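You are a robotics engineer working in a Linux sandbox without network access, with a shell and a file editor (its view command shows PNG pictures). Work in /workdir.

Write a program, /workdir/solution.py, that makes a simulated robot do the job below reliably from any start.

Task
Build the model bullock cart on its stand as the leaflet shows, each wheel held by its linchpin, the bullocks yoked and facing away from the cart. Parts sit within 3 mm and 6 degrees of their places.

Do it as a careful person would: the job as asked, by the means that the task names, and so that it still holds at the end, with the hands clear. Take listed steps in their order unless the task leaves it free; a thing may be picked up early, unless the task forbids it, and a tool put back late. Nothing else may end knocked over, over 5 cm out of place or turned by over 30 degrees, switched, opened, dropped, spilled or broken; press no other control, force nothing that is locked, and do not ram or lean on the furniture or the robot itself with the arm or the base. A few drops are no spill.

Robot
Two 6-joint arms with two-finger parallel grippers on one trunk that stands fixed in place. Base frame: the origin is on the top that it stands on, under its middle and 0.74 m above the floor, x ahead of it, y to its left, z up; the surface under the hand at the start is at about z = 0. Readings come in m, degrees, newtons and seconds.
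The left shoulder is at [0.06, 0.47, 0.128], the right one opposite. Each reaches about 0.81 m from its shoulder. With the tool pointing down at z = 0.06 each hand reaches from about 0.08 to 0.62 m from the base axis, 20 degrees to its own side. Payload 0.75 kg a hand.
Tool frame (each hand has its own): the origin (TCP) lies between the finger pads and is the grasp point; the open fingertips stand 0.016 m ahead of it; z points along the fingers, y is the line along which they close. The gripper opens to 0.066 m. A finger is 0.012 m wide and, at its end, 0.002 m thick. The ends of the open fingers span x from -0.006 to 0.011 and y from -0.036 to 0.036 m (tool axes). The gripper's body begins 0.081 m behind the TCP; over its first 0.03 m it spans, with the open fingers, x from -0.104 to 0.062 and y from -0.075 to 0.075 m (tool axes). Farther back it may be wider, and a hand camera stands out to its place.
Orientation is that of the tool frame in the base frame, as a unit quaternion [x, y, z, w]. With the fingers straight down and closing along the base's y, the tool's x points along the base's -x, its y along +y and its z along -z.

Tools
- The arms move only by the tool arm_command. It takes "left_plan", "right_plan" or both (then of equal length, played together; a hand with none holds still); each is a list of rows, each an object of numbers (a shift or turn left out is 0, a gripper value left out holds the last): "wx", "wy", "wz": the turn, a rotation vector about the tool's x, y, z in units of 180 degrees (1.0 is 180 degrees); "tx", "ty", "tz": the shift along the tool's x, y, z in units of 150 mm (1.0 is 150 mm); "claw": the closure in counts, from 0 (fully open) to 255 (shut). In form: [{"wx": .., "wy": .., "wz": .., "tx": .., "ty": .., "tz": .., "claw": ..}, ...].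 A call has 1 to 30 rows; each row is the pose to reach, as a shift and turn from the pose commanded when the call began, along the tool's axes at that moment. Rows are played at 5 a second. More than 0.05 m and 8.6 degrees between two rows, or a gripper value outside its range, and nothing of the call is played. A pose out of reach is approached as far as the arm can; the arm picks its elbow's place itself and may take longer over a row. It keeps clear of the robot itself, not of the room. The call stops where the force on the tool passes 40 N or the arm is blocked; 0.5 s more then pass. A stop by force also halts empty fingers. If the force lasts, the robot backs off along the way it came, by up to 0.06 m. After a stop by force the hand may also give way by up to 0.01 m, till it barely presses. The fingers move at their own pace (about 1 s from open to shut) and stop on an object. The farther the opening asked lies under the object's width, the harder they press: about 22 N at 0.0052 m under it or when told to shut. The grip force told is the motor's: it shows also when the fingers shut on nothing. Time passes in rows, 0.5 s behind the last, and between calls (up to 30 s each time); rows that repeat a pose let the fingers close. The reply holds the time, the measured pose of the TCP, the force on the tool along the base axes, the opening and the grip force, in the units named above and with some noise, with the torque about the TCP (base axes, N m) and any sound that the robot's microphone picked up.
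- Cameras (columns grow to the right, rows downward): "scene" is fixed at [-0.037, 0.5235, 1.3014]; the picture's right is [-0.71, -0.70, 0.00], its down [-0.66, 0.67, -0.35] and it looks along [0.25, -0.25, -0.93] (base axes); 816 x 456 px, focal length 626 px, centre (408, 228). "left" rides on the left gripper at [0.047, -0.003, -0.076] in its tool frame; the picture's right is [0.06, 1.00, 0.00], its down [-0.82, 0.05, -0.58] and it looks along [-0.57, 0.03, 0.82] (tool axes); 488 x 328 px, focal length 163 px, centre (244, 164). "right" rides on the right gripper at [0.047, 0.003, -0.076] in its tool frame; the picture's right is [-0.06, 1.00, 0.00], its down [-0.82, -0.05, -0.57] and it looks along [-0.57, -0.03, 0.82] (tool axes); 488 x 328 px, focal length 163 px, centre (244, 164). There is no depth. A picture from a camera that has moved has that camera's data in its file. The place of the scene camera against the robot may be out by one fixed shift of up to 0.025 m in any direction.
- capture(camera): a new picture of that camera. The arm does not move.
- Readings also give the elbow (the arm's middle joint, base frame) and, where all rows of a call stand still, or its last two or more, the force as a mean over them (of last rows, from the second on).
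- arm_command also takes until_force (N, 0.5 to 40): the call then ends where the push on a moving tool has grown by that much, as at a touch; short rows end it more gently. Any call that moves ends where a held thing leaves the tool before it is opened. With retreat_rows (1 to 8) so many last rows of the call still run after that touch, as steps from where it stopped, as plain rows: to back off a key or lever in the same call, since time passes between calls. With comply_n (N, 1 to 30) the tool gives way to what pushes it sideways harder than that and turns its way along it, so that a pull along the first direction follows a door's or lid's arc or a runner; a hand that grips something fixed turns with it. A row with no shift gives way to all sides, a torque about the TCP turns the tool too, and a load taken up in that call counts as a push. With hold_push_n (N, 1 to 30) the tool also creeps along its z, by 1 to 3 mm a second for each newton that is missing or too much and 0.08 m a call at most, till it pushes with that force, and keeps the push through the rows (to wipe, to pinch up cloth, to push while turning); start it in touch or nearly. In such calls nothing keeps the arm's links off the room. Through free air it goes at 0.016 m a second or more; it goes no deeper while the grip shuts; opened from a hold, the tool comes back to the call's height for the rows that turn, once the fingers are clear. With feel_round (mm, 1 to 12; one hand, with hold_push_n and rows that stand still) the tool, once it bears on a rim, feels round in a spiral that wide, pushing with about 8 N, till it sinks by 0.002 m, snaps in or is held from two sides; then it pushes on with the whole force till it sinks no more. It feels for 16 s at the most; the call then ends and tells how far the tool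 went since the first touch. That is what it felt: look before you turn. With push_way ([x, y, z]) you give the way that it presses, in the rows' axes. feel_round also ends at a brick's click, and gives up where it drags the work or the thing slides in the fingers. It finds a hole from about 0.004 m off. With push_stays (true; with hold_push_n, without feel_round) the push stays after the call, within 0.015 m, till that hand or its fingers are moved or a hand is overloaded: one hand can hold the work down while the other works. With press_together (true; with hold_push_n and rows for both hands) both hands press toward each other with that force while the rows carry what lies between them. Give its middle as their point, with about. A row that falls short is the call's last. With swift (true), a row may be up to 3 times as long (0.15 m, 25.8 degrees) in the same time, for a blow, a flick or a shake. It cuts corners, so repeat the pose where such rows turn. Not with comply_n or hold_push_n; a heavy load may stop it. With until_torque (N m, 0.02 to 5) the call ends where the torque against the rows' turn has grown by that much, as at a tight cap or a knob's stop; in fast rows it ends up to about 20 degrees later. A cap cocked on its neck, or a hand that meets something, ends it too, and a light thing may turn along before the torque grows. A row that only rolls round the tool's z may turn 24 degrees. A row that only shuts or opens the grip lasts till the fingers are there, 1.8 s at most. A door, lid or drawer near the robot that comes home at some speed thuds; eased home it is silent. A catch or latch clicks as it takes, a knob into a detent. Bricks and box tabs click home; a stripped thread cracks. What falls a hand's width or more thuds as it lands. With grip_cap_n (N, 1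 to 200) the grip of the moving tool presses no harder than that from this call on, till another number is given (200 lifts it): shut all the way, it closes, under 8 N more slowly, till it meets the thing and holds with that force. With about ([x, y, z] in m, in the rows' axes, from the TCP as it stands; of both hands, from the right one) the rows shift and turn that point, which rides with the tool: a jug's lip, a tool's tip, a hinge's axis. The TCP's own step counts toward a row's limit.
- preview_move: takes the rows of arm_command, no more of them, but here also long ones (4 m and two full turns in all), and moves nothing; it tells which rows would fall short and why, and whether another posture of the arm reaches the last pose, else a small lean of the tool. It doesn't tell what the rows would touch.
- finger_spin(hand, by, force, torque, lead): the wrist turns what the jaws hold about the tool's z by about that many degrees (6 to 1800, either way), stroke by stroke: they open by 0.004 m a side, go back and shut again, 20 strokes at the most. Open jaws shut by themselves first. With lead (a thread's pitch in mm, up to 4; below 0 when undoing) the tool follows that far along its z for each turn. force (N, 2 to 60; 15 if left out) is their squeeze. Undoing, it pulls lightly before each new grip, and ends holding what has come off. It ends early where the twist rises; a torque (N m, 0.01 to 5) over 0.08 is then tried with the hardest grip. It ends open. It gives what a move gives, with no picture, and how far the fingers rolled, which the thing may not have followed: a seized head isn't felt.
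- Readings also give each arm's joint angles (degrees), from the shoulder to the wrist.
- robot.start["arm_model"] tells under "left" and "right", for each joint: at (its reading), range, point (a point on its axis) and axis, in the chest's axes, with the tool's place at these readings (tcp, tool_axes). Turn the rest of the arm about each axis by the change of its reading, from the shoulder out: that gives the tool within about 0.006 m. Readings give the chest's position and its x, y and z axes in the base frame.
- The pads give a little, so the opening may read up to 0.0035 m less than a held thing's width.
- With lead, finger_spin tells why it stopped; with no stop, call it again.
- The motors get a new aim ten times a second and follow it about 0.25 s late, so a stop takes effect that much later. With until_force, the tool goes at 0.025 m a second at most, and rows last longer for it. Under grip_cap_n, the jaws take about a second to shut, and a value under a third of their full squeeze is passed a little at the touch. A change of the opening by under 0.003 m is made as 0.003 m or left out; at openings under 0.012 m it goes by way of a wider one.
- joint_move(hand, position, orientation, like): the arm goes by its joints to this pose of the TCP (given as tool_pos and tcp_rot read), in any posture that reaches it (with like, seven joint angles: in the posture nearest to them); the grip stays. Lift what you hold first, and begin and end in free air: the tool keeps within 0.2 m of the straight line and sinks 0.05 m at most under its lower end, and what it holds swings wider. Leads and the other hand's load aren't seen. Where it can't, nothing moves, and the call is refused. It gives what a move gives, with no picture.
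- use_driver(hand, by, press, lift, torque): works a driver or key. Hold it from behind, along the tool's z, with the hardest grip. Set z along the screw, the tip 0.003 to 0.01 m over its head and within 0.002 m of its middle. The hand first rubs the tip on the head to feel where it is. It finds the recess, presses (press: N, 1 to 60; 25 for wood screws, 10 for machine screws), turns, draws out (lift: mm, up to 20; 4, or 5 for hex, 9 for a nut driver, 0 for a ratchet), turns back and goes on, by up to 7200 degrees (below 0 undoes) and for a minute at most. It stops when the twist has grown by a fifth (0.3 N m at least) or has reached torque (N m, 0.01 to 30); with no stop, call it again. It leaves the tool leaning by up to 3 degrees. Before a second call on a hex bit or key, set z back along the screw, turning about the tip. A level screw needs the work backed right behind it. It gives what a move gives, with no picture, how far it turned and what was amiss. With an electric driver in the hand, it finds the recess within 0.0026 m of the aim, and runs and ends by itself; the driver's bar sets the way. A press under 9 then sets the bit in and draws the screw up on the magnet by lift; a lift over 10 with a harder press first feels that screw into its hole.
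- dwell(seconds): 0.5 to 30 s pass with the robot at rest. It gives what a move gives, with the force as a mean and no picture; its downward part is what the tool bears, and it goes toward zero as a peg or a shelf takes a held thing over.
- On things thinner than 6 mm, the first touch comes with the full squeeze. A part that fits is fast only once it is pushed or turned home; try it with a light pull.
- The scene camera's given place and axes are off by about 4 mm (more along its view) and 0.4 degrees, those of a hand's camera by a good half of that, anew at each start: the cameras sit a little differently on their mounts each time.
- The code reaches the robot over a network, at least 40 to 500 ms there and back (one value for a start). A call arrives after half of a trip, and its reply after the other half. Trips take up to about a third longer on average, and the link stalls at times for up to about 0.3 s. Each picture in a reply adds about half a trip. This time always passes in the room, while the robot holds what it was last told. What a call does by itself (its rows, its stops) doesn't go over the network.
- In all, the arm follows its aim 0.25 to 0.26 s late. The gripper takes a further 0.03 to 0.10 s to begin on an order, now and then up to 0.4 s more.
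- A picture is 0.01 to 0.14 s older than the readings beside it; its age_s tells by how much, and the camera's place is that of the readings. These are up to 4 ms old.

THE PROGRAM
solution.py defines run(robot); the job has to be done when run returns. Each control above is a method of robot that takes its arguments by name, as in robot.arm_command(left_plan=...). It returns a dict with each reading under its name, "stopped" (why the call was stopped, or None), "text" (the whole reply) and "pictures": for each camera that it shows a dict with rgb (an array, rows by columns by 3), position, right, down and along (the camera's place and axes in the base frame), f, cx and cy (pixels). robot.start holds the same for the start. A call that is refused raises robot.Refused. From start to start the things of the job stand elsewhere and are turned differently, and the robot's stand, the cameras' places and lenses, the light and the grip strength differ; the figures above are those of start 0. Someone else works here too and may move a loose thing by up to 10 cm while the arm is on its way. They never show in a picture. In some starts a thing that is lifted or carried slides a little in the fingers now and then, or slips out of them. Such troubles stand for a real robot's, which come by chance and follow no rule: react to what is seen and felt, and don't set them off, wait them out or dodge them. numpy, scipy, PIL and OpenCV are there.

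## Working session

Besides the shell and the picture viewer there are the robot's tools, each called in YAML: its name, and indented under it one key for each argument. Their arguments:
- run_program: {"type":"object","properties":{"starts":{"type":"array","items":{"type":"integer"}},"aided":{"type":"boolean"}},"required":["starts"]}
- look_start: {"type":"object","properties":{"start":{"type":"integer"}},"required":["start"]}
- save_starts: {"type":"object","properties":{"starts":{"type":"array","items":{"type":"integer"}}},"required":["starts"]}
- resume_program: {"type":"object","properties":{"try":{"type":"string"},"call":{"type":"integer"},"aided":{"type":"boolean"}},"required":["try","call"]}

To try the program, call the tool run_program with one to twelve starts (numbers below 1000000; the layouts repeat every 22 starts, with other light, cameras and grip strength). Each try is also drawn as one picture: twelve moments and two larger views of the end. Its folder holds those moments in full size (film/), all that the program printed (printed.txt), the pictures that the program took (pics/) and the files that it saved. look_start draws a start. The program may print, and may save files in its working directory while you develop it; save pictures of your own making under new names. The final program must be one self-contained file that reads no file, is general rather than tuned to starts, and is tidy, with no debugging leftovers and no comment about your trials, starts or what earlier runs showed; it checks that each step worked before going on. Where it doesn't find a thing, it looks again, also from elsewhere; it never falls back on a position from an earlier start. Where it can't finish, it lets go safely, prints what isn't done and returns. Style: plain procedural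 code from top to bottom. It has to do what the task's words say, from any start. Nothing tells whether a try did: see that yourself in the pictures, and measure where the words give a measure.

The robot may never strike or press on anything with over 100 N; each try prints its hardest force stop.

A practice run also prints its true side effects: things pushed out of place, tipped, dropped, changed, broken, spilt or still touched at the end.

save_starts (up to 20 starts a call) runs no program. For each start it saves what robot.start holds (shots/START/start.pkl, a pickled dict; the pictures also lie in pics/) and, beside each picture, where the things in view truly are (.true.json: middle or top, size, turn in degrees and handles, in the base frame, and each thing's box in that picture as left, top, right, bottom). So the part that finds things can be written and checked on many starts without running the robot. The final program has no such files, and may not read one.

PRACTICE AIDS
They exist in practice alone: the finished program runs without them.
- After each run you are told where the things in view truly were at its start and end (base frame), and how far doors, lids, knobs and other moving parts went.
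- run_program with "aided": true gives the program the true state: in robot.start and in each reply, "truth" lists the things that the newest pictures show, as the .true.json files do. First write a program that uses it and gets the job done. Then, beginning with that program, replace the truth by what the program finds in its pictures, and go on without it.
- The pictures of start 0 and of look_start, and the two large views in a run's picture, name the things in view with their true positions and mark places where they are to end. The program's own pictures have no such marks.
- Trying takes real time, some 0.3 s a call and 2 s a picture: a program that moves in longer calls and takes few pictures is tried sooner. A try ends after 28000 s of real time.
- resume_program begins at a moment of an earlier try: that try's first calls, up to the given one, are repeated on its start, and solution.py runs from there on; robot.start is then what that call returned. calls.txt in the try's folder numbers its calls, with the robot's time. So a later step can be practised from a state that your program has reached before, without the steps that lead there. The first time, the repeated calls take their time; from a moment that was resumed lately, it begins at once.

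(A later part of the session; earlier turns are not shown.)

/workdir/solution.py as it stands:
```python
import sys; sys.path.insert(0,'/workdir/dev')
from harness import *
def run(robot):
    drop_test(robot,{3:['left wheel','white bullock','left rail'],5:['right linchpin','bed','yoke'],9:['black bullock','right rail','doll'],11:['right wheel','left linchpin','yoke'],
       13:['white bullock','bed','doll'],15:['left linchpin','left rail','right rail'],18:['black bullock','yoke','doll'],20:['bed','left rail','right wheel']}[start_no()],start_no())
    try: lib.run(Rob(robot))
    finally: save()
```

```bash
cd /workdir; cat src/p5_motion.py; cat dev/harness.py dev/stuck.py
```

```text
# ---------------------------------------------------------------- room and reach

# The robot's trunk stops each waist at the side where it stands.
LIMITS = {"left": np.array([[-75, -95, -58, -165, 14, -170], [150, 64, 84, 165, 121, 170]]) * DEG,
          "right": np.array([[-150, -95, -58, -165, 14, -170], [75, 64, 84, 165, 121, 170]]) * DEG}
LEEWAY = 1 * DEG
# The robot keeps the knuckles about this far from the axis of their arm's base.
KEEP_OUT, KNUCKLES = 122 * MM, np.array([(3, 35, -45), (3, -35, -45)]) * MM
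ROOMY, CLUTTER = 25 * MM, 60 * MM


def strain(arm, tools, leeway=0.0):
    """A cost for each tool pose that grows near the arm's limits and is infinite beyond them."""
    q = joints_at(arm.side, tools) - arm.offsets
    spare = np.minimum(q - LIMITS[arm.side][0], LIMITS[arm.side][1] - q)
    cost = 0.6 * np.exp(-np.maximum(spare, 0) / (8 * DEG)).sum(-1) + 0.15 * q[..., 3] ** 2
    knuckles = KNUCKLES @ tools[..., :2, :3].swapaxes(-1, -2) + tools[..., None, :2, 3] - SHOULDER[arm.side][:2]
    cost += np.exp((KEEP_OUT - norm(knuckles, axis=-1).min(-1)) / (8 * MM))
    return np.where((spare < -leeway).any(-1), np.inf, cost)


def moved(pose, cover):
    return np.c_[apply(pose, cover[:, :3]), cover[:, 3]]


def link_balls(side, q):
    """Balls along the upper arm and the forearm."""
    points = linkage(side, q)[1]
    middles = np.vstack([np.linspace(points[1], points[2], 9)[3:], np.linspace(points[2], points[4], 9)])
    return np.c_[middles, np.full(len(middles), 38 * MM)]


def load_balls(arm, gap=None):
    """Balls that cover the hand and what it holds, in the tool's frame."""
    hand = hand_balls(arm.gap if gap is None else gap)
    return np.vstack([hand, moved(arm.held.pose, arm.held.cover)]) if arm.held else hand


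def obstacles(but=None, arm=None):
    """The things that no hand holds, the arms' bases and an arm with its next poses, as points and as slabs."""
    covers = [moved(place_of(body), body.cover) for body in world.things
              if body.known and body is not but and body.parent not in world.arms and body.form is not BOARD]
    covers += [moved(frame(shoulder * (1, 1, 0)), BASE_BALLS) for shoulder in SHOULDER.values()]
    points = [cover[:, :3] for cover in covers]
    if arm:
        links = link_balls(arm.side, arm.joints + arm.offsets)
        shell = surface_points(egg((0, 0, 0), (38, 38, 38)), 15) * MM
        points.append((links[:, None, :3] + shell).reshape(-1, 3))
        points += [apply(tool, load_balls(arm)[:, :3]) for tool in [place_of(arm)] + arm.bound_for]
    return Record(tree=cKDTree(np.vstack(points), balanced_tree=False, compact_nodes=False),
                  slabs=[(inv(place_of(mark)), mark.form.solids[0]) for mark in world.landmarks if mark.known])


def clearances(scene, poses, cover, floor=0.0, clutter=-1.0):
    """How far, up to ROOMY, some balls are at each pose from the obstacles, a floor and clutter beside the boards."""
    points = cover[:, :3] @ poses[..., :3, :3].swapaxes(-1, -2) + poses[..., None, :3, 3]
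    apart = scene.tree.query(points, distance_upper_bound=ROOMY + cover[:, 3].max())[0]
    for inward, slab in scene.slabs:
        apart = np.minimum(apart, (apply(inward, points) @ slab.normals.T - slab.offsets).max(-1))
    beside = (points[..., 1] < world.span[0]) | (points[..., 1] > world.span[1])
    height = points[..., 2] - np.where(beside, max(floor, clutter), floor)
    return np.minimum(np.minimum(apart, height) - cover[:, 3], ROOMY)


def room(scene, poses, cover, floor=0.0):
    """The least clearance at each pose for a move that need not go near anything."""
    return clearances(scene, poses, cover, max(floor, world.floor), CLUTTER).min(-1)


# ---------------------------------------------------------------- moving an arm
# A soft joint droops under its load and trails its command by some slack. It stops at the same
# place again only if it arrives the same way, so fine moves end with a run-up of the joints.

RUN_UP = np.array([1.0, 2.0, 1.6, 1.8, 1.8, 1.8]) * DEG
MOST_LAG = 0.9 * DEG
SHOULDER_ONLY = np.eye(6)[1]
FULL_GAP = 66 * MM


class Trouble(Exception):
    """Anything that goes wrong."""


class Setback(Trouble):
    """A step that did not work out and may be tried again."""


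class Loss(Trouble):
    """A part has fallen out of the fingers."""


class Defeat(Trouble):
    """Something that keeps the job from being finished."""


def softness(arm, q):
    """Each joint's droop and slack in this posture, from the levers of the hand and the elbow."""
    tool, points, directions = linkage(arm.side, q)
    levers = (np.cross(apply(tool, -0.12 * Z) - points, -Z) * directions).sum(1)
    elbow = np.cross(points[2] - points[1], -Z) @ directions[1]
    droop = levers * (0, 1.97, 1.46, 5.3, 2.4, 0) + 1.04 * elbow * SHOULDER_ONLY
    slack = abs(levers) * (0, 1.72, 0.2, 1.2, 0.4, 0) + (0.125, 0.01, 0.34, 0.134, 0.19, 0.18)
    return droop * DEG, slack * DEG


def take_readings(reply):
    for arm in world.arms:
        axes = Rotation.from_quat(reply[arm.side + "_tcp_rot"]).as_matrix()
        joints = joints_at(arm.side, frame(reply[arm.side + "_tool_pos"], axes))
        if abs(joints - arm.joints).max() > 0:
            set_joints(arm, joints)
        arm.gap = max(reply[arm.side + "_finger_gap"], 0)
        arm.form = hand_shape(arm.gap)


def plan_for(arm, path, gap):
    """The argument that takes an arm through some commanded joint angles."""
    back = inv(tool_at(arm.side, arm.command))
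    claw = {} if gap is None else {"claw": int(np.clip(round(255 * (1 - gap / FULL_GAP)), 0, 255))}
    twists = [to_twist(back @ tool_at(arm.side, q)) / np.repeat([0.15, np.pi], 3) for q in path]
    return {arm.side + "_plan": [dict(zip(("tx", "ty", "tz", "wx", "wy", "wz"), t.tolist()), **claw) for t in twists]}


def play(arm, corners, gap=None, **options):
    """Commands a row, or more for a long step, for each set of joint angles. Tells whether all were played."""
    path = [q for a, b in zip([arm.command, *corners], corners) for q in steps_between(arm, a, b, 0.04, 7.7 * DEG)]
    for first in range(0, len(path), 30):
        piece = path[first:first + 30]
        try:
            reply = world.robot.arm_command(**plan_for(arm, piece, gap), **options)
        except world.robot.Refused:
            return False
        take_readings(reply)
        arm.command = piece[-1]
        if reply["stopped"] or "out of reach" in reply["text"]:
            renew_command(arm)
            heed_stop(arm, reply["stopped"] or "")
            return False
    return True


def lose(arm):
    part, arm.held = arm.held, None
    attach(part, None)
    part.known = False


def heed_stop(arm, reason):
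    world.knocks += "passed its limit" in reason
    if world.knocks > 5:
        raise Defeat("the arms keep meeting something unseen")
    if arm.held and "left the tool" in reason:
        lose(arm)
        raise Loss("the part has slipped out of the %s hand" % arm.side)


def renew_command(arm):
    """Commands the arm anew, in absolute terms, to about where it is."""
    arm.command = command_for(arm, arm.joints)
    tool = tool_at(arm.side, arm.command)
    with suppress(world.robot.Refused):
        take_readings(world.robot.joint_move(hand=arm.side, position=tool[:3, 3].tolist(),
                                             orientation=Rotation.from_matrix(tool[:3, :3]).as_quat().tolist()))


def readings_for(arm, tool):
    """The joint readings at which the tool truly has this pose."""
    return joints_at(arm.side, tool @ inv(arm.pose)) - arm.offsets


def command_for(arm, readings, ways=0):
    """The command at which the joints stop at these readings when they arrive in these directions."""
    droop, slack = softness(arm, np.reshape(readings, (-1, 6))[-1])
    return np.asarray(readings) - droop - arm.lag.mean(0) + ways * (slack + (arm.lag[1] - arm.lag[0]) / 2)


def arrival_ways(arm, line):
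    """The direction in which each joint is to arrive at the end of a line of readings."""
    usual = np.r_[-np.sign(SHOULDER[arm.side][1]), np.ones(5)]
    return np.where(np.ptp(line, axis=0) == 0, usual, np.sign(line[-1] - line[-2]))


def allowed(arm, lines):
    """Asks the robot whether it would let the hand, as wide open as it is now, run up along some lines."""
    path = list(np.linspace(arm.command, lines[0][0], 6)[1:])
    for line in lines:
        path += list(command_for(arm, [line[0] - arrival_ways(arm, line) * RUN_UP, line[-1]]))
    return "robot's body" not in world.robot.preview_move(**plan_for(arm, path, None))["text"]


def set_gap(arm, gap, rows=4, **options):
    """Works the fingers, with the arm no longer pushing in any direction."""
    play(arm, [command_for(arm, arm.joints)] * rows, gap, **options)


def tools_along(arm, path):
    return np.array([tool_at(arm.side, q + arm.offsets) for q in path])


def steps_between(arm, start, end, length, angle):
    """Joint angles from start (left out) to end, in tool steps of about this length and angle at most."""
    tools = tools_along(arm, np.linspace(start, end, 9))
    steps = np.array([to_twist(inv(a) @ b) for a, b in zip(tools, tools[1:])])
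    count = 8 * max(norm(steps[:, :3], axis=1).max() / length, norm(steps[:, 3:], axis=1).max() / angle)
    return list(np.linspace(start, end, int(count) + 2)[1:])


def route_is_clear(arm, scene, corners):
    """Whether a path keeps clear; near its ends it may be as tight as they are."""
    if np.isinf(strain(arm, tools_along(arm, corners[1:]), LEEWAY)).any():
        return False
    path = corners[:1] + [q for a, b in zip(corners, corners[1:]) for q in steps_between(arm, a, b, 0.015, 5 * DEG)]
    tools, cover = tools_along(arm, path), load_balls(arm)
    from_ends = norm(tools[:, None, :3, 3] - tools[[0, -1], :3, 3], axis=2)
    for floors in ((), (world.floor, CLUTTER)):
        clear = clearances(scene, tools, cover, *floors).min(-1)
        if (clear < np.minimum((clear[[0, -1]] - 3 * MM + 0.15 * from_ends).min(1), 18 * MM)).any():
            return False
    return room(scene, frame(), np.vstack([link_balls(arm.side, q + arm.offsets) for q in path[1::3]])) > 0


def travel(arm, tool):
    """Goes to a pose round the obstacles, to within the joints' slack."""
    scene, chance = obstacles(arm=arm.other), world.chance
    here, goal = place_of(arm), readings_for(arm, tool)
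    for attempt in range(60):
        corners = [arm.joints]
        for end in (here, tool)[:2 * (attempt > 0)]:
            aside = chance.normal(size=3) * 0.03 * (attempt > 8) - end[:3, 2] * 0.04 * (attempt % 2 == 0)
            corners.append(readings_for(arm, frame(aside + Z * 0.018 * (attempt % 9 + 1)) @ end))
        if attempt > 20:
            corners.insert(2, readings_for(arm, arm.home) + chance.normal(size=6) * 0.15)
        corners = corners[:1] + [np.clip(corner, *LIMITS[arm.side]) for corner in corners[1:]] + [goal]
        if route_is_clear(arm, scene, corners):
            break
    else:
        raise Setback("no clear way for the %s arm" % arm.side)
    arm.lag, arm.run_ups = arm.lag * np.exp(-abs(goal - arm.joints).max() / (25 * DEG)), 0
    path = [arm.command]
    for corner in corners[1:]:
        path += steps_between(arm, path[-1], command_for(arm, corner), 0.03 if arm.held else 0.04, 7.5 * DEG)
        path.append(path[-1])
    if not play(arm, path[1:]):
        raise Setback("the %s arm was stopped on its way" % arm.side)


def park(arm):
    if norm(place_of(arm)[:3, 3] - arm.home[:3, 3]) > 0.03:
        travel(arm, arm.home)
        renew_command(arm)


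def travel_to_any(arm, tools):
    for tool in tools:
        with suppress(Setback):
            travel(arm, tool)
            return True
    return False


def line_between(arm, start, end, step=5 * MM):
    """Joint readings along a straight line of tool poses. Joints that would hardly turn are kept still."""
    twist = to_twist(inv(start) @ end)
    parts = np.linspace(0, 1, int(max(norm(twist[:3]) / step, norm(twist[3:]) / (3 * DEG))) + 2)
    line = np.array([readings_for(arm, start @ from_twist(twist * part)) for part in parts])
    return np.where(np.ptp(line, axis=0) < 0.12 * DEG, line[-1], line)


def follow(arm, line):
    """Moves along a line of readings, taking up the slack of each joint just before it is to turn."""
    ways = np.sign(np.diff(line, axis=0))
    commands = list(command_for(arm, line, np.vstack([ways, ways[-1]])))
    return play(arm, commands + commands[-1:])


def shift(arm, way):
    """Moves the hand straight by a short way in the base frame."""
    here = place_of(arm)
    return follow(arm, line_between(arm, here, frame(way) @ here))


def dip(arm, tool):
    """The turn of the shoulder alone that lowers the tool by a millimetre."""
    return SHOULDER_ONLY * MM / norm((tool[:3, 3] - SHOULDER[arm.side])[:2])


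def off_line(arm, line, points, along, joints=None):
    """How far some points of the hand are from the end of a line, with a weight for the way along it."""
    joints = arm.joints if joints is None else joints
    here, before, end = (apply(tool_at(arm.side, q), points) for q in (joints, line[-2], line[-1]))
    way = unit(end - before)
    return norm(here - end - (1 - along) * way * ((here - end) * way).sum(1, keepdims=True), axis=1).max()


def settle(arm, line, points, along, tolerance, rounds=8):
    """Runs up along a line of readings, and again, until some points of the hand end within the tolerance."""
    still, slack, ways = np.ptp(line, axis=0) == 0, softness(arm, line[-1])[1], arrival_ways(arm, line)
    for attempt in range(rounds):
        shares = [off_line(arm, line, points, along, line[-1] + error) for error in np.diag(arm.joints - line[-1])]
        again = ~still | (np.array(shares) > 0.4 * tolerance)
        aims = command_for(arm, line, ways)
        aims[2:] -= 0.7 * slack * still
        path = steps_between(arm, arm.command, aims[0] - ways * 2 * slack, 0.015, 6 * DEG)
        path += [aims[0] - ways * RUN_UP * part for part in (1, 1, 0.5)] + list(aims) + [aims[-1]]
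        if not play(arm, np.where(again, path, arm.command)):
            raise Setback("the %s arm was stopped near its goal" % arm.side)
        error = np.clip(arm.joints - line[-1], -1.5 * DEG, 1.5 * DEG) * again
        change = error / min(1 + 0.5 * arm.run_ups, 4) * np.where([ways > 0, ways < 0], 1, 0.7)
        arm.lag, arm.run_ups = np.clip(arm.lag + change, -MOST_LAG, MOST_LAG), arm.run_ups + 1
        note("settle", attempt, off_line(arm, line, points, along) / MM, (arm.joints - line[-1]) / DEG, ways * again)
        if off_line(arm, line, points, along) < tolerance * (1 + 0.08 * attempt):
            break
        if attempt > 1 and off_line(arm, line, points, along) > 3.5 * MM:
            raise Setback("something is in the way of the %s hand" % arm.side)
"""development only: logging, truth"""
from lib import *
import lib,os
LOG=[]; T0=time.time(); NPIC=[0]; TRUTH={}
np.set_printoptions(precision=2,suppress=True,linewidth=200)
OUT=open('notes.txt','w') if os.getcwd().startswith('/workdir/runs') else sys.stdout
def note(*a):
    OUT.write(f'[{Rob.calls}] '+' '.join(f'{x:.2f}' if isinstance(x,float) else str(x) for x in a)+'\n'); OUT.flush()
def say(*a): note(*a); print(f'[{Rob.calls}]',*[f'{x:.2f}' if isinstance(x,float) else x for x in a])
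class Rob:
    calls=0
    def __init__(s,robot): s.r=robot; s.start=robot.start; s.Refused=robot.Refused; s.keep(robot.start)
    def keep(s,r):
        if r.get('truth'):
            s.truth=r['truth']
            for t in r['truth']: TRUTH.setdefault(t['name'],[]).append(t)
    def __getattr__(s,n):
        if n.startswith('__'): raise AttributeError(n)
        def f(**kw):
            r=getattr(s.r,n)(**kw); Rob.calls+=1; s.keep(r)
            if n!='capture': s.last=r
            if r.get('stopped') or 'out of reach' in r.get('text',''): note('!!',n,r.get('stopped'),' '.join(l for l in r['text'].split('\n') if not l.startswith(('left_','right_','chest')))[:400])
            return r
        return f
def state():
    return dict(span=world.span,uneven=None,doubt=world.doubt.copy(),bodies={b.name:dict(pose=b.pose.copy(),parent=b.parent and b.parent.name,known=b.known,**({k:np.copy(getattr(b,k)) for k in('joints','offsets','lag','command','gap')} if b.side else {}),
        held=b.held.name if b.side and b.held else None,extra={k:v for k,v in vars(b).items() if k in('done','tries','misses','goal')}) for b in world.bodies})
def restore(S):
    world.doubt=S['doubt'].copy(); world.span=S.get('span',(-1,1)); world.uneven=S.get('uneven') or cKDTree([(9,9)]); N={b.name:b for b in world.bodies}
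    for n,d in S['bodies'].items():
        b=N[{'left board':'first board','right board':'second board'}.get(n,n)]; b.pose=d['pose'].copy(); b.parent=N.get(d['parent']); b.known=d['known']; vars(b).update(d.get('extra',{}))
        if b.side:
            for k in('joints','offsets','lag','command'): setattr(b,k,d[k].copy())
            b.gap=float(d['gap']); b.form=hand_shape(b.gap); b.held=N.get(d['held'])
def checkpoint(tag=''):
    pickle.dump(dict(state(),uneven=getattr(world,'uneven',None)),open(f'cp{Rob.calls}.pkl','wb')); note('CHECKPOINT',Rob.calls,tag,'real %.0f'%(time.time()-T0))
_take=lib.take_picture
def take_picture(arm):
    p=_take(arm); p.n=len(LOG)
    with open('rgb.bin','ab') as f: f.write(p.rgb.astype(np.uint8).tobytes())
    LOG.append(dict(call=Rob.calls,side=arm.side,f=p.f,centre=p.centre,state=state(),fits=[],truth=getattr(world.robot,'truth',None)))
    return p
def log_try(b,g,ev): pass
lib.log_try=log_try
def log_fit(p,body,fit,good,extra=0):
    if fit: fit.extra=extra
    if not hasattr(p,'n'): return
    if fit:
        LOG[p.n]['fits'].append(Record(name=body.name,uv=fit.edges.uv.astype(np.float32),good=fit.edges.good,ok=good,text=f'{body.name} n{fit.count} s{fit.support:.2f} m{fit.merit:.2f} e{fit.evidence:.1f} x{getattr(fit,"surprise",0):.0f}'+(' WIDE' if np.any(getattr(fit,'extra',0)) else ''),pose=fit.pose))
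        if (body not in world.landmarks and not getattr(body,'done',0) and not body.side) or (not good and fit.count>60) or (good and np.any(fit.extra)): note(f' pic{p.n}',p.arm.side[0],LOG[p.n]['fits'][-1].text,'' if good else 'REJECT')
    elif body not in world.landmarks and not getattr(body,'done',0) and not body.side: note(f' pic{p.n}',p.arm.side[0],body.name,'not in view')
def save():
    import resource; note('END real %.0f cpu %.0f rss %d MB'%(time.time()-T0,time.process_time(),resource.getrusage(0).ru_maxrss/1e3)); pickle.dump(LOG,open('log.pkl','wb'))
lib.note=note; lib.log_fit=log_fit; lib.take_picture=take_picture
def Rz(d): return turn(Z,d*DEG)
def truth_pose(t):
    n=t['name']; c=np.array(t['centre']); y=t.get('yaw',0); up=t.get('tilt',0)<45; f=t.get('foot_top_z',[0])[0]
    at=lambda R,mid:frame(c-R[:3,:3]@np.array(mid)*MM)@R
    if n=='cart stand': return frame(c*[1,1,0])@Rz(y-90)
    if 'board' in n: return frame(c*[1,1,0])@Rz(y+90)
    if n=='cart leaflet': return frame((c[0]-.0965,c[1],0))@Rz(y+90)
    if n=='cart wheel': return at(Rz(y)@turn(X,np.pi/2) if not up else Rz(y),(0,0,0))
    if n=='brass linchpin': return at(Rz(y) if up else Rz(y)@turn(X,np.pi/2),(0,0,18.5))
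    if 'doll' in n: return at(Rz(y),(0,0,20.7))
    if 'bullock' in n: return at(Rz(y-90),(10,0,42.7))
    if n=='cart bed': return at(Rz(y-90),(-9.5,0,13))
    if 'rail' in n: return at(Rz(y+90),(0,0,21.5))
    if 'yoke' in n: return at(Rz(y+90),(0,0,5))
lib.say=say; lib.checkpoint=checkpoint
NAMES={'cart stand':['stand'],'cart wheel board':['first board'],'cart body board':['second board'],'cart leaflet':['leaflet'],'cart wheel':['left wheel','right wheel'],'brass linchpin':['left linchpin','right linchpin'],'white toy bullock':['white bullock'],'black toy bullock':['black bullock'],'cart bed':['bed'],'cart side rail':['left rail','right rail'],'green peg doll':['doll'],'cart yoke':['yoke']}
def init_truth():
    B={b.name:b for b in world.things}
    for n,T in TRUTH.items():
        for t in sorted(T,key=lambda t:t['centre'][1]):
            free=[B[k] for k in NAMES.get(n,[]) if not B[k].known]
            if free and not any(B[k].known and norm(middle_of(B[k])-t['centre'])<.015 for k in NAMES[n]):
                b=free[0]; put(b,truth_pose(t),spread((2,2,.3),(.05,.05,1)) if b in world.landmarks else spread(1.5,1.5))
def calib():
    init_truth()
    for a,pts in zip(world.arms,([(.33,.2,.02),(.35,.42,.02),(.22,.55,.02),(.2,.36,.02),(.35,.1,.02)],[(.35,-.04,.02),(.35,.12,.02),(.3,-.1,.02)])):
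        see(take_picture(a),a,0); park(a.other)
        for p in pts:
            V,c=views_of(a,np.array(p),(.22,.3),10,45); travel(a,V[min(5,len(V)-1)]); look(a); init_truth()
        set_gap(a,.02); see(take_picture(a),a,0); set_gap(a,.066)
        note(a.side,a.offsets/DEG,to_twist(inv(MOUNTS[a.side])@a.camera.pose)*U6)
    say('unknown',[b.name for b in world.things if not b.known])
def start_no(): return int(os.getcwd().split('start')[-1])
def survey_truth():
    init_truth()
    for a in world.arms: see(take_picture(a),a,0)
    for a,pts in zip(world.arms,([(.38,.2),(.4,.42),(.22,.55),(.22,.35),(.22,.12)],[(.4,-.02),(.36,-.17),(.22,-.08),(.3,.12)])):
        park(a.other)
        for p in pts:
            V,c=views_of(a,np.r_[p,.02],(.26,.31),0,35); travel_to_any(a,V[:5]); look(a); init_truth()
        set_gap(a,.02); see(take_picture(a),a,0); set_gap(a,.066)
    say('unknown',[b.name for b in world.things if not b.known])
def resume(robot,run,call):
    """continue lib.run from a checkpoint of an earlier try"""
    def set_up_(r):
        keep=lib.renew_command; lib.renew_command=lambda a:None
        _set_up(Record(start=pickle.load(open('/workdir/shots/0/start.pkl','rb')))); lib.renew_command=keep; world.robot=r
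    def survey_():
        restore(pickle.load(open(f'/workdir/runs/{run}/cp{call}.pkl','rb'))); Rob.calls=call
    lib.set_up=set_up_; lib.survey=survey_; lib.run(Rob(robot))
_set_up=lib.set_up

def true_tilt(b):
    T=[t for t in getattr(world.robot,'truth',[]) if b.name in NAMES.get(t['name'],[])]
    if not T: return 'TRUE ?'
    t=min(T,key=lambda t:norm(t['centre']-middle_of(b))); return f"TRUE {t.get('tilt')} {t['centre']}"
lib.true_tilt=true_tilt
def reboot(robot,run,call):
    """state of a checkpoint, without running the job"""
    keep=lib.renew_command; lib.renew_command=lambda a:None
    _set_up(Record(start=pickle.load(open('/workdir/shots/0/start.pkl','rb')))); lib.renew_command=keep; world.robot=Rob(robot); list_things()
    restore(pickle.load(open(f'/workdir/runs/{run}/cp{call}.pkl','rb'))); Rob.calls=call
    return {b.name:b for b in world.bodies}
def quick(robot,sides=('left',)):
    """calibrate from the truth with a few pictures"""
    set_up(Rob(robot)); list_things(); init_truth(); world.floor=.09
    for a,pts in zip(world.arms,([(.38,.2),(.38,.42),(.25,.55),(.25,.35)],[(.4,-.02),(.36,-.17),(.22,-.08),(.3,.12)])):
        if a.side not in sides: continue
        for gap in (.02,.066): set_gap(a,gap); see(take_picture(a),a,0)
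        park(a.other)
        for p in pts:
            V,c=views_of(a,np.r_[p,.02],(.24,.29),0,35); travel_to_any(a,V[:5]); placed_picture(a,None if 0 else a.camera); init_truth()
    world.floor=0
    return {b.name:b for b in world.bodies}
def tr(*names):
    return ' | '.join(f"{t['name'][-8:]} {np.round(np.array(t['centre'])*1e3)} t{t.get('tilt')} y{t.get('yaw')}" for t in world.robot.truth if any(n in t['name'] for n in names))
def drop_test(robot,names,seed=0):
    """let go of some parts in mid-air, once each, to practise finding them again"""
    ch=np.random.default_rng(seed); todo={n:ch.choice(['show','aim']) for n in names}; _show,_aim=lib.show,lib.aim
    def drop(arm,part,phase):
        if todo.get(part.name)==phase:
            del todo[part.name]; say('TEST DROP',part.name,phase,middle_of(part)/MM); set_gap(arm,.066); lose(arm); shift(arm,Z*.03); raise Loss('dropped')
    def show(arm,part): _show(arm,part); drop(arm,part,'show')
    def aim(arm,part,w): drop(arm,part,'aim'); return _aim(arm,part,w)
    lib.show=show; lib.aim=aim
from harness import *
S=Record()
def sunk():
    T=[t for t in world.robot.truth if 'linchpin' in t['name']]
    return min(T,key=lambda t:norm(np.array(t['centre'])-S.at),default=None)
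def rep(tag):
    a=world.arms[0]; take_picture(a); r=world.robot.last; t=sunk(); b=[t for t in world.robot.truth if 'wheel board' in t['name']]
    f=lambda t:f"{np.round(np.array(t['centre'])*1e3).astype(int)} t{t['tilt']} y{t['yaw']:.0f}"
    if t and norm(np.array(t['centre'])-S.at)<.045: S.at=np.array(t['centre'])
    else: t=None
    note(tag,'tip',apply(place_of(a),FINGERTIPS)[0].round(4)*1e3,'gap %.1f'%(a.gap/MM),'F',r['left_force'],'pin',f(t) if t else None,'board',f(b[0]) if b else None)
    return t
def begin(robot):
    B=quick(robot)
    pins=[p for p in world.parts if p.form is PIN and p.known and place_of(p)[2,2]>.9]
    S.pin=max(pins,key=lambda p:middle_of(p)[1]); S.at=middle_of(S.pin); inspect(S.pin); checkpoint('begun'); return S.pin
def refresh():
    """put the pin and the board where they truly are, then look"""
    a=world.arms[0]; pin=S.pin
    if a.held: a.held=None
    rep('refresh'); t=sunk(); put(pin,frame(np.array(t['centre'])-.0185*Z),spread(1.5,.5))
    for t in world.robot.truth:
        if 'wheel board' in t['name']: put(world.landmarks[1],truth_pose(t),spread((1.5,1.5,.3),(.05,.05,.7)))
        if t['name'] in('cart wheel','white toy bullock'):
            b=min(world.parts,key=lambda b:norm(middle_of(b)-t['centre']))
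            if b.known: put(b,truth_pose(t),spread(1.5,1.5))
    inspect(pin)
def hover(point,closing,toward,lean,depth,width=11.5,spare=10):
    a=world.arms[0]; pin=S.pin; base=frame(place_of(pin)[:3,3])
    G=grips(point,closing,toward,width,[lean],depth,0,spare)
    g=min(G,key=lambda g:strain(a,base@g.tool)); return grip_like(g,inv(place_of(pin))@base@g.tool)
def go(tools,**kw):
    a=world.arms[0]; path=[command_for(a,readings_for(a,t)) for t in tools]; return play(a,path+path[-1:],**kw)
def about(c,axis,deg): return frame(c)@turn(axis,deg*DEG)@frame(-c)
def leave():
    a=world.arms[0]; set_gap(a,.03); a.held=None; attach(S.pin,None); shift(a,Z*.04)
```

```bash
cd /workdir; cp -r src w/src_c7; cat runs/03[5-8]*/notes.txt | grep -E "^\[[0-9]+\] gap " | awk '{d=$3-$4; k=int($4+0.5); printf "%d %.1f\n",k,d}' | sort -n -k1,1 -k2,2 | awk '{a[$1]=a[$1]" "$2} END{for(k in a) print k":"a[k]}' | sort -n | cut -c1-420; cat w/sub.py; python3 w/build.py w/out.py; ls runs | tail -50 | tr '\n' ' '
```

```text
5: -1.1 -1.0 -1.0 -1.0 -1.0 -1.0 -1.0 -1.0 -1.0 -1.0 -1.0 -1.0 -0.9 -0.9 -0.9 -0.9 -0.9 -0.9 -0.9 -0.9 -0.9 -0.9 -0.9 -0.9 -0.9 -0.9 -0.9 -0.9 -0.9 -0.9 -0.9 -0.9 -0.9 -0.9 -0.9 -0.9 -0.9 -0.9 -0.9 -0.9 -0.9 -0.9 -0.9 -0.9 -0.8 -0.8 -0.8 -0.8 -0.8 -0.8 -0.8 -0.8 -0.8 -0.8 -0.8 -0.8 -0.8 -0.8 -0.8 -0.8 -0.8 -0.8 -0.8 -0.8 -0.7 -0.7 -0.7 -0.7 -0.7 -0.7 -0.7 -0.7 -0.7 -0.7 -0.7 -0.7 -0.7 -0.7 -0.6 -0.6 -0.6
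6: -5.5 -1.1 -1.1 -1.1 -1.1 -1.0 -0.9 -0.9 -0.9 -0.9 -0.9 -0.9 -0.9 -0.9 -0.9 -0.9 -0.9 -0.9 -0.9 -0.8 -0.8 -0.8 -0.7 -0.7 -0.7 -0.7 -0.7 -0.7 -0.7 -0.7 -0.7
12: -1.2 -1.1 -1.1 -1.1 -1.1 -1.1 -1.0 -1.0 -1.0 -1.0 -1.0 -1.0 -1.0 -1.0 -1.0 -1.0 -1.0 -1.0 -1.0 -1.0 -1.0 -1.0 -1.0 -1.0 -1.0 -0.9 -0.9 -0.9 -0.9 -0.9 -0.9 -0.9 -0.9 -0.9 -0.9 -0.9 -0.9 -0.8 -0.8 -0.7 -0.7 -0.6 -0.6
13: -6.9 -5.9 -4.5 -4.2 -4.2 -4.2 -3.8 -3.8 -3.8 -3.8 -3.5 -3.1 -3.1 -1.3 -1.2 -1.1 -1.0 -1.0 -0.8 -0.8 -0.8 -0.8 -0.7 -0.7 -0.6 -0.6 -0.6 -0.6 -0.6 -0.6 -0.4 -0.4 2.3
14: -14.0 -8.0 -1.6 -1.6 -1.5 -1.5 -1.5 -1.4 -1.4 -1.4 -1.4 -1.4 -1.3 -1.3 -1.3 -1.3 -1.1
21: -0.8 -0.8
23: -3.1 -2.9 -2.9 -2.8
26: -3.4 -3.4 -3.2 -3.2 -3.2 -3.2 -3.2 -3.2 -3.2 -3.2 -3.2 -3.1 -3.1 -3.1 -3.1 -3.1 -3.1 -3.1 -3.1 -3.1 -3.1 -3.1 -3.0 -3.0 -3.0 -3.0 -2.8 -2.7 -2.4
33: -3.1 -2.7
37: -22.3 -21.6 -20.7 -14.2 -14.2 -1.5 -1.4 -1.3 -1.3 -1.3 -1.3 -1.3 -1.2 -1.2 -1.2 -1.2 -1.1
43: -0.5 -0.5
56: -1.0 -1.0 -1.0 -1.0 -1.0 -1.0 -0.9 -0.9 -0.9 -0.9 -0.9 -0.8 -0.8 -0.2
59: -0.2 -0.2 -0.1
def sub(f,a,b,n=1):
    f=f if '/' in f else __import__('glob').glob('/workdir/src/'+f+'_*.py')[0]
    s=open(f).read(); assert s.count(a)>=1,(f,a); assert n==0 or s.count(a)==1,('many',f,a); open(f,'w').write(s.replace(a,b))
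def fn(f,name,new):
    """replace a top-level function (with decorators kept)"""
    import re
    f=__import__('glob').glob('/workdir/src/'+f+'_*.py')[0]; s=open(f).read()
    m=re.search(r'^def '+name+r'\(.*?(?=\n\n\n|\n\Z|\Z)',s,re.S|re.M); assert m,name
    if new.strip(): s=s[:m.start()]+new.strip('\n')+s[m.end():]
    else: s=s[:m.start()].rstrip('\n')+s[m.end():]
    open(f,'w').write(s)
long 121 poses.append(frame(-apply(axes, form.middle) * (1, 1, 0) - a
long 121 if all(norm(apply(pose, corners) - apply(other, corners), ax
long 121 grips=grips((0, 0, 29), Y, -Z, 11.5, [0, 15, 30], 6, 0, 10) 
long 126 + grips((0, 0, 29), Y, -Z, 11.5, [70, 90, 105], 3, 0.3, 8) +
long 122 twins=[frame()], rests=[UP, OVER, (-90, 0, 0)], feet=[(-30, 
long 121 twins=[frame()], rests=[UP, (180, 0, 0)], feet=[(x, 0, 0) fo
long 121 part.feet, part.depth, part.tolerance = np.array(part.kind.f
unused []
2170 lines
022_start0 022_start4 023_start0 024_start0 025_start0 026_start0 027_start1 027_start10 027_start12 027_start2 028_start1 028_start14 028_start17 028_start21 028_start8 029_start14 029_start21 030_start21 030_start8 031_start14 031_start21 032_start14 032_start21 032_start36 032_start43 033_start14 033_start21 033_start8 034_start14 034_start21 034_start36 034_start43 035_start11 035_start2 035_start3 035_start4 035_start5 035_start6 035_start7 035_start9 036_start0 037_start0 038_start11 038_start13 038_start15 038_start18 038_start20 038_start3 038_start5 038_start9 
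```

```bash
cd /workdir; cat src/p6_looking.py | sed -n 1,210p
```

```text
# ---------------------------------------------------------------- looking

MOUNTS = {"left": from_twist([0.04705, -0.0027, -0.0752, -0.48996, -0.46076, 1.45931]),
          "right": from_twist([0.04705, 0.0028, -0.0766, -0.46829, -0.49793, 1.57509])}
CLEAR_RAY = unit(np.array([-0.2, 0, 1]))


def upright(x, y, z, heading=0):
    """A tool pose with the fingers down."""
    return frame((x, y, z)) @ turn(Z, heading * DEG) @ turn(Y, np.pi)


def set_up(robot):
    world.robot, world.chance, world.doubt = robot, np.random.default_rng(1), np.zeros((0, 0))
    world.bodies, world.things, world.arms = [], [], []
    world.floor, world.span, world.knocks = 0, (-1, 1), 0
    for side, s in zip(SHOULDER, SIDES):
        arm = new_body(side, None, frame(), WOBBLE)
        arm.side, arm.held, arm.bound_for, arm.home = side, None, [], upright(0.27, 0.42 * s, 0.2)
        arm.joints, arm.offsets, arm.lag, arm.run_ups = np.zeros(6), np.zeros(6), np.zeros((2, 6)), 0
        arm.offset_slot = new_states(np.diag((np.array([1.5, 1, 1, 4, 1.2, 1.5]) * DEG) ** 2))
        arm.camera = new_body(side + " camera", None, MOUNTS[side], spread(2, 0.3), arm)
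        world.arms.append(arm)
    take_readings(robot.start)
    for arm, other in zip(world.arms, world.arms[::-1]):
        arm.other = other
        renew_command(arm)
        arm.lens = as_picture(arm, robot.start["pictures"][arm.side])


def new_thing(name, form, twins=(frame(),), rests=[(0, 0, 0)]):
    body = new_body(name, form, frame(), spread(1, 1))
    body.known, body.cover, body.twins = False, skin(form), np.array(twins)
    body.rests = resting_poses(form, body.twins, rests)
    world.things.append(body)
    return body


def put(body, pose, doubt, parent=None):
    """Forgets where a thing was and takes it to be at this pose, with a doubt given in the base's axes."""
    world.doubt[body.slot], world.doubt[:, body.slot] = 0, 0
    body.pose, body.parent, body.known = pose, parent, True
    loosen(body, own_doubt(body, doubt, frame(middle_of(body))))


def postures():
    return [(arm.joints, arm.form) for arm in world.arms]


def as_picture(arm, shot):
    return Record(arm=arm, postures=postures(), rgb=np.ascontiguousarray(shot["rgb"], np.uint8), f=shot["f"],
                  centre=np.array([shot["cx"], shot["cy"]]) - 0.5)


def take_picture(arm):
    return as_picture(arm, world.robot.capture(camera=arm.side)["pictures"][arm.side])


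def own_hand(arm):
    """The hand as it blocks the view of its own camera."""
    return arm.form, inv(arm.camera.pose)


def middle_of(body):
    return apply(place_of(body), body.form.middle)


def share_in_view(picture, body):
    """The share of a body that is in the picture and not behind the fingers."""
    points = apply(relative(picture.arm.camera, body)[0], body.cover[::7, :3])
    return (in_frame(picture, pixels(picture, points)) & ~hidden(*own_hand(picture.arm), points)).mean()


SLID, JOGGED, SLIPPED = spread((2.5, 2.5, 0), (0, 0, 1.2)), spread(1.5, 3), spread((1.3, 0.4, 1.3), (1.3, 4, 1.3))
ROCKING = adjoint(frame(7.7 * MM * Z)) @ np.r_[0, 0, 0, 5 * DEG * Y]


def likely_shift(body):
    """The doubt of a body that was disturbed. A held one mostly slides down between the pads."""
    if body.form is PIN and body.parent is world.stand:
        return spread((0.15, 0.15, 0.8), 0.4) + np.outer(ROCKING, ROCKING)
    if body.parent in world.arms:
        tool = place_of(body.parent)
        down = np.r_[tool[2, :3] * (1, 0, 1) * 2 * MM, 0, 0, 0]
        return own_doubt(body, SLIPPED + np.outer(down, down), tool @ frame((TIP - 5 * Z) * MM))
    return own_doubt(body, SLID if body in world.landmarks else JOGGED, frame(middle_of(body)))


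def disturb(body, size):
    loosen(body, likely_shift(body) * size**2)


def is_sound(fit):
    return bool(fit.count >= 15 and fit.surprise < 45 and fit.support > max(0.5, 0.48 - 0.55 * fit.evidence))


def outdoes(fit, other):
    """Whether a fit from farther afield is so much better that the body must have moved."""
    margin = 0.025 + 0.4 / len(fit.edges.uv) ** 0.5
    return fit.score > other.score + margin and (fit.support > other.support + 0.03 or not is_sound(other))


def see(picture, body, enough=0.93):
    """Fits a body, farther afield till enough of its outline is borne out, and takes that in. None: not in view."""
    best, extra = None, 0
    for wider in (0, 1, 3.5):
        fit = fit_body(picture, body, likely_shift(body) * wider**2)
        if fit and (not best or outdoes(fit, best)):
            best, extra = fit, likely_shift(body) * wider**2
        if not best or is_sound(best) * (1 if best.merit > 0.72 else best.support) >= enough:
            break
    good = best and is_sound(best)
    log_fit(picture, body, best, good, extra)
    if good:
        loosen(body, extra)
        take_fit(picture, body, best)
        body.misses = 0
    elif best and best.edges.weight.sum() > 40:
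        body.misses += 1
    return good


def placed_picture(arm, body):
    """A new picture for a body, with the camera placed by the landmarks and by the hand that holds the body."""
    picture = take_picture(arm)
    for mark in world.landmarks + [world.bed] * world.bed.done:
        if mark.known and mark is not body:
            see(picture, mark, 0.6 if mark.form is BOARD else 0.85)
    if body is arm.other.held:
        see(picture, arm.other, 0)
    return picture


def look(arm, body, enough=0.93):
    return see(placed_picture(arm, body), body, enough)


def views_of(arm, point, distances, steepest, flattest):
    """Tool poses, the easiest first, from which the camera looks past the fingers at a point."""
    chance, count = world.chance, 2500
    angles = np.c_[chance.uniform(0, 360, count), 180 - chance.uniform(steepest, flattest, count),
                   chance.uniform(0, 360, count)]
    tools = np.tile(frame(), (count, 1, 1))
    tools[:, :3, :3] = Rotation.from_euler("ZYZ", angles, degrees=True).as_matrix()
    seen_at = arm.camera.pose[:3, 3] + CLEAR_RAY * chance.uniform(*distances, (count, 1))
    tools[:, :3, 3] = point - (tools[:, :3, :3] @ seen_at[..., None])[..., 0]
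    costs = strain(arm, tools) + 0.25 * abs(joints_at(arm.side, tools) - arm.joints).max(1)
    costs[norm((tools[:, :3, 3] - SHOULDER[arm.side])[:, :2], axis=1) < 0.17] = np.inf
    order = np.argsort(costs)[:min(200, np.isfinite(costs).sum())]
    scene = obstacles(arm=arm.other if arm.other.held else None)
    order = order[room(scene, tools[order], load_balls(arm), 0.02) > 16 * MM]
    return tools[order], costs[order]


def view_gain(arm, tool, body, ahead):
    """How much a picture from this pose would tell of a body, once that and its holder have moved ahead."""
    view = inv(tool @ arm.camera.pose)
    others = [other for other in world.things if other.known and other is not body]
    blockers = [own_hand(arm)] + [(other.form, view @ place_of(other)) for other in others]
    if arm.other.held:
        blockers.append((arm.other.form, view @ ahead @ place_of(arm.other)))
    edges = outline(arm.lens, body.form, view @ ahead @ place_of(body), blockers)
    weight = edges.weight.copy()
    for other in set(others) & set(world.parts) - {getattr(body, "base", None)}:
        weight[hidden(other.form, view @ place_of(other), edges.points * 3)] *= 0.15
    doubt = world.doubt[body.slot, body.slot] + 0.03 * likely_shift(body)
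    return np.linalg.slogdet(np.eye(6) + 5 * doubt @ (edges.slope.T * weight) @ edges.slope)[1]


def good_views(arm, body, distances, ahead=frame()):
    """The tool poses from which an empty hand's camera would learn most about a body."""
    tools, costs = (column[:45] for column in views_of(arm, apply(ahead, middle_of(body)), distances, 10, 100))
    gains = np.array([view_gain(arm, tool, body, ahead) for tool in tools])
    useful = np.flatnonzero(gains > 2)
    note("views", arm.side, body.name, len(useful), len(tools), float(gains.max(initial=0)), distances)
    return tools[useful[np.argsort(1.5 * costs[useful] - gains[useful])[:3]]]


def free_arms(point):
    """The arms that hold nothing, the nearest to a point first."""
    return sorted((arm for arm in world.arms if not arm.held), key=lambda arm: norm(point - SHOULDER[arm.side]))


def view_of(body):
    """A picture of a body from a good place, if a free hand can get to one."""
    near = 0.1 + 0.5 * body.form.radius
    for distances, arm in itertools.product(((near, near + 0.06), (0.2, 0.3)), free_arms(middle_of(body))):
        tools = good_views(arm, body, distances)
        if len(tools) and not arm.other.held:
            park(arm.other)
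        if travel_to_any(arm, tools):
            return placed_picture(arm, body)
    return None


def inspect(body):
    """Looks at a body from a good place. Tells whether it was seen."""
    picture = view_of(body)
    return picture and see(picture, body)


def vagueness(body, base, points):
    """The largest standard deviation of some points of a body against a base."""
    slopes = [adjoint(frame(-point))[:3] @ relative(base, body)[1] for point in points]
    return max(np.linalg.eigvalsh(slope @ world.doubt @ slope.T)[-1] for slope in slopes) ** 0.5
```

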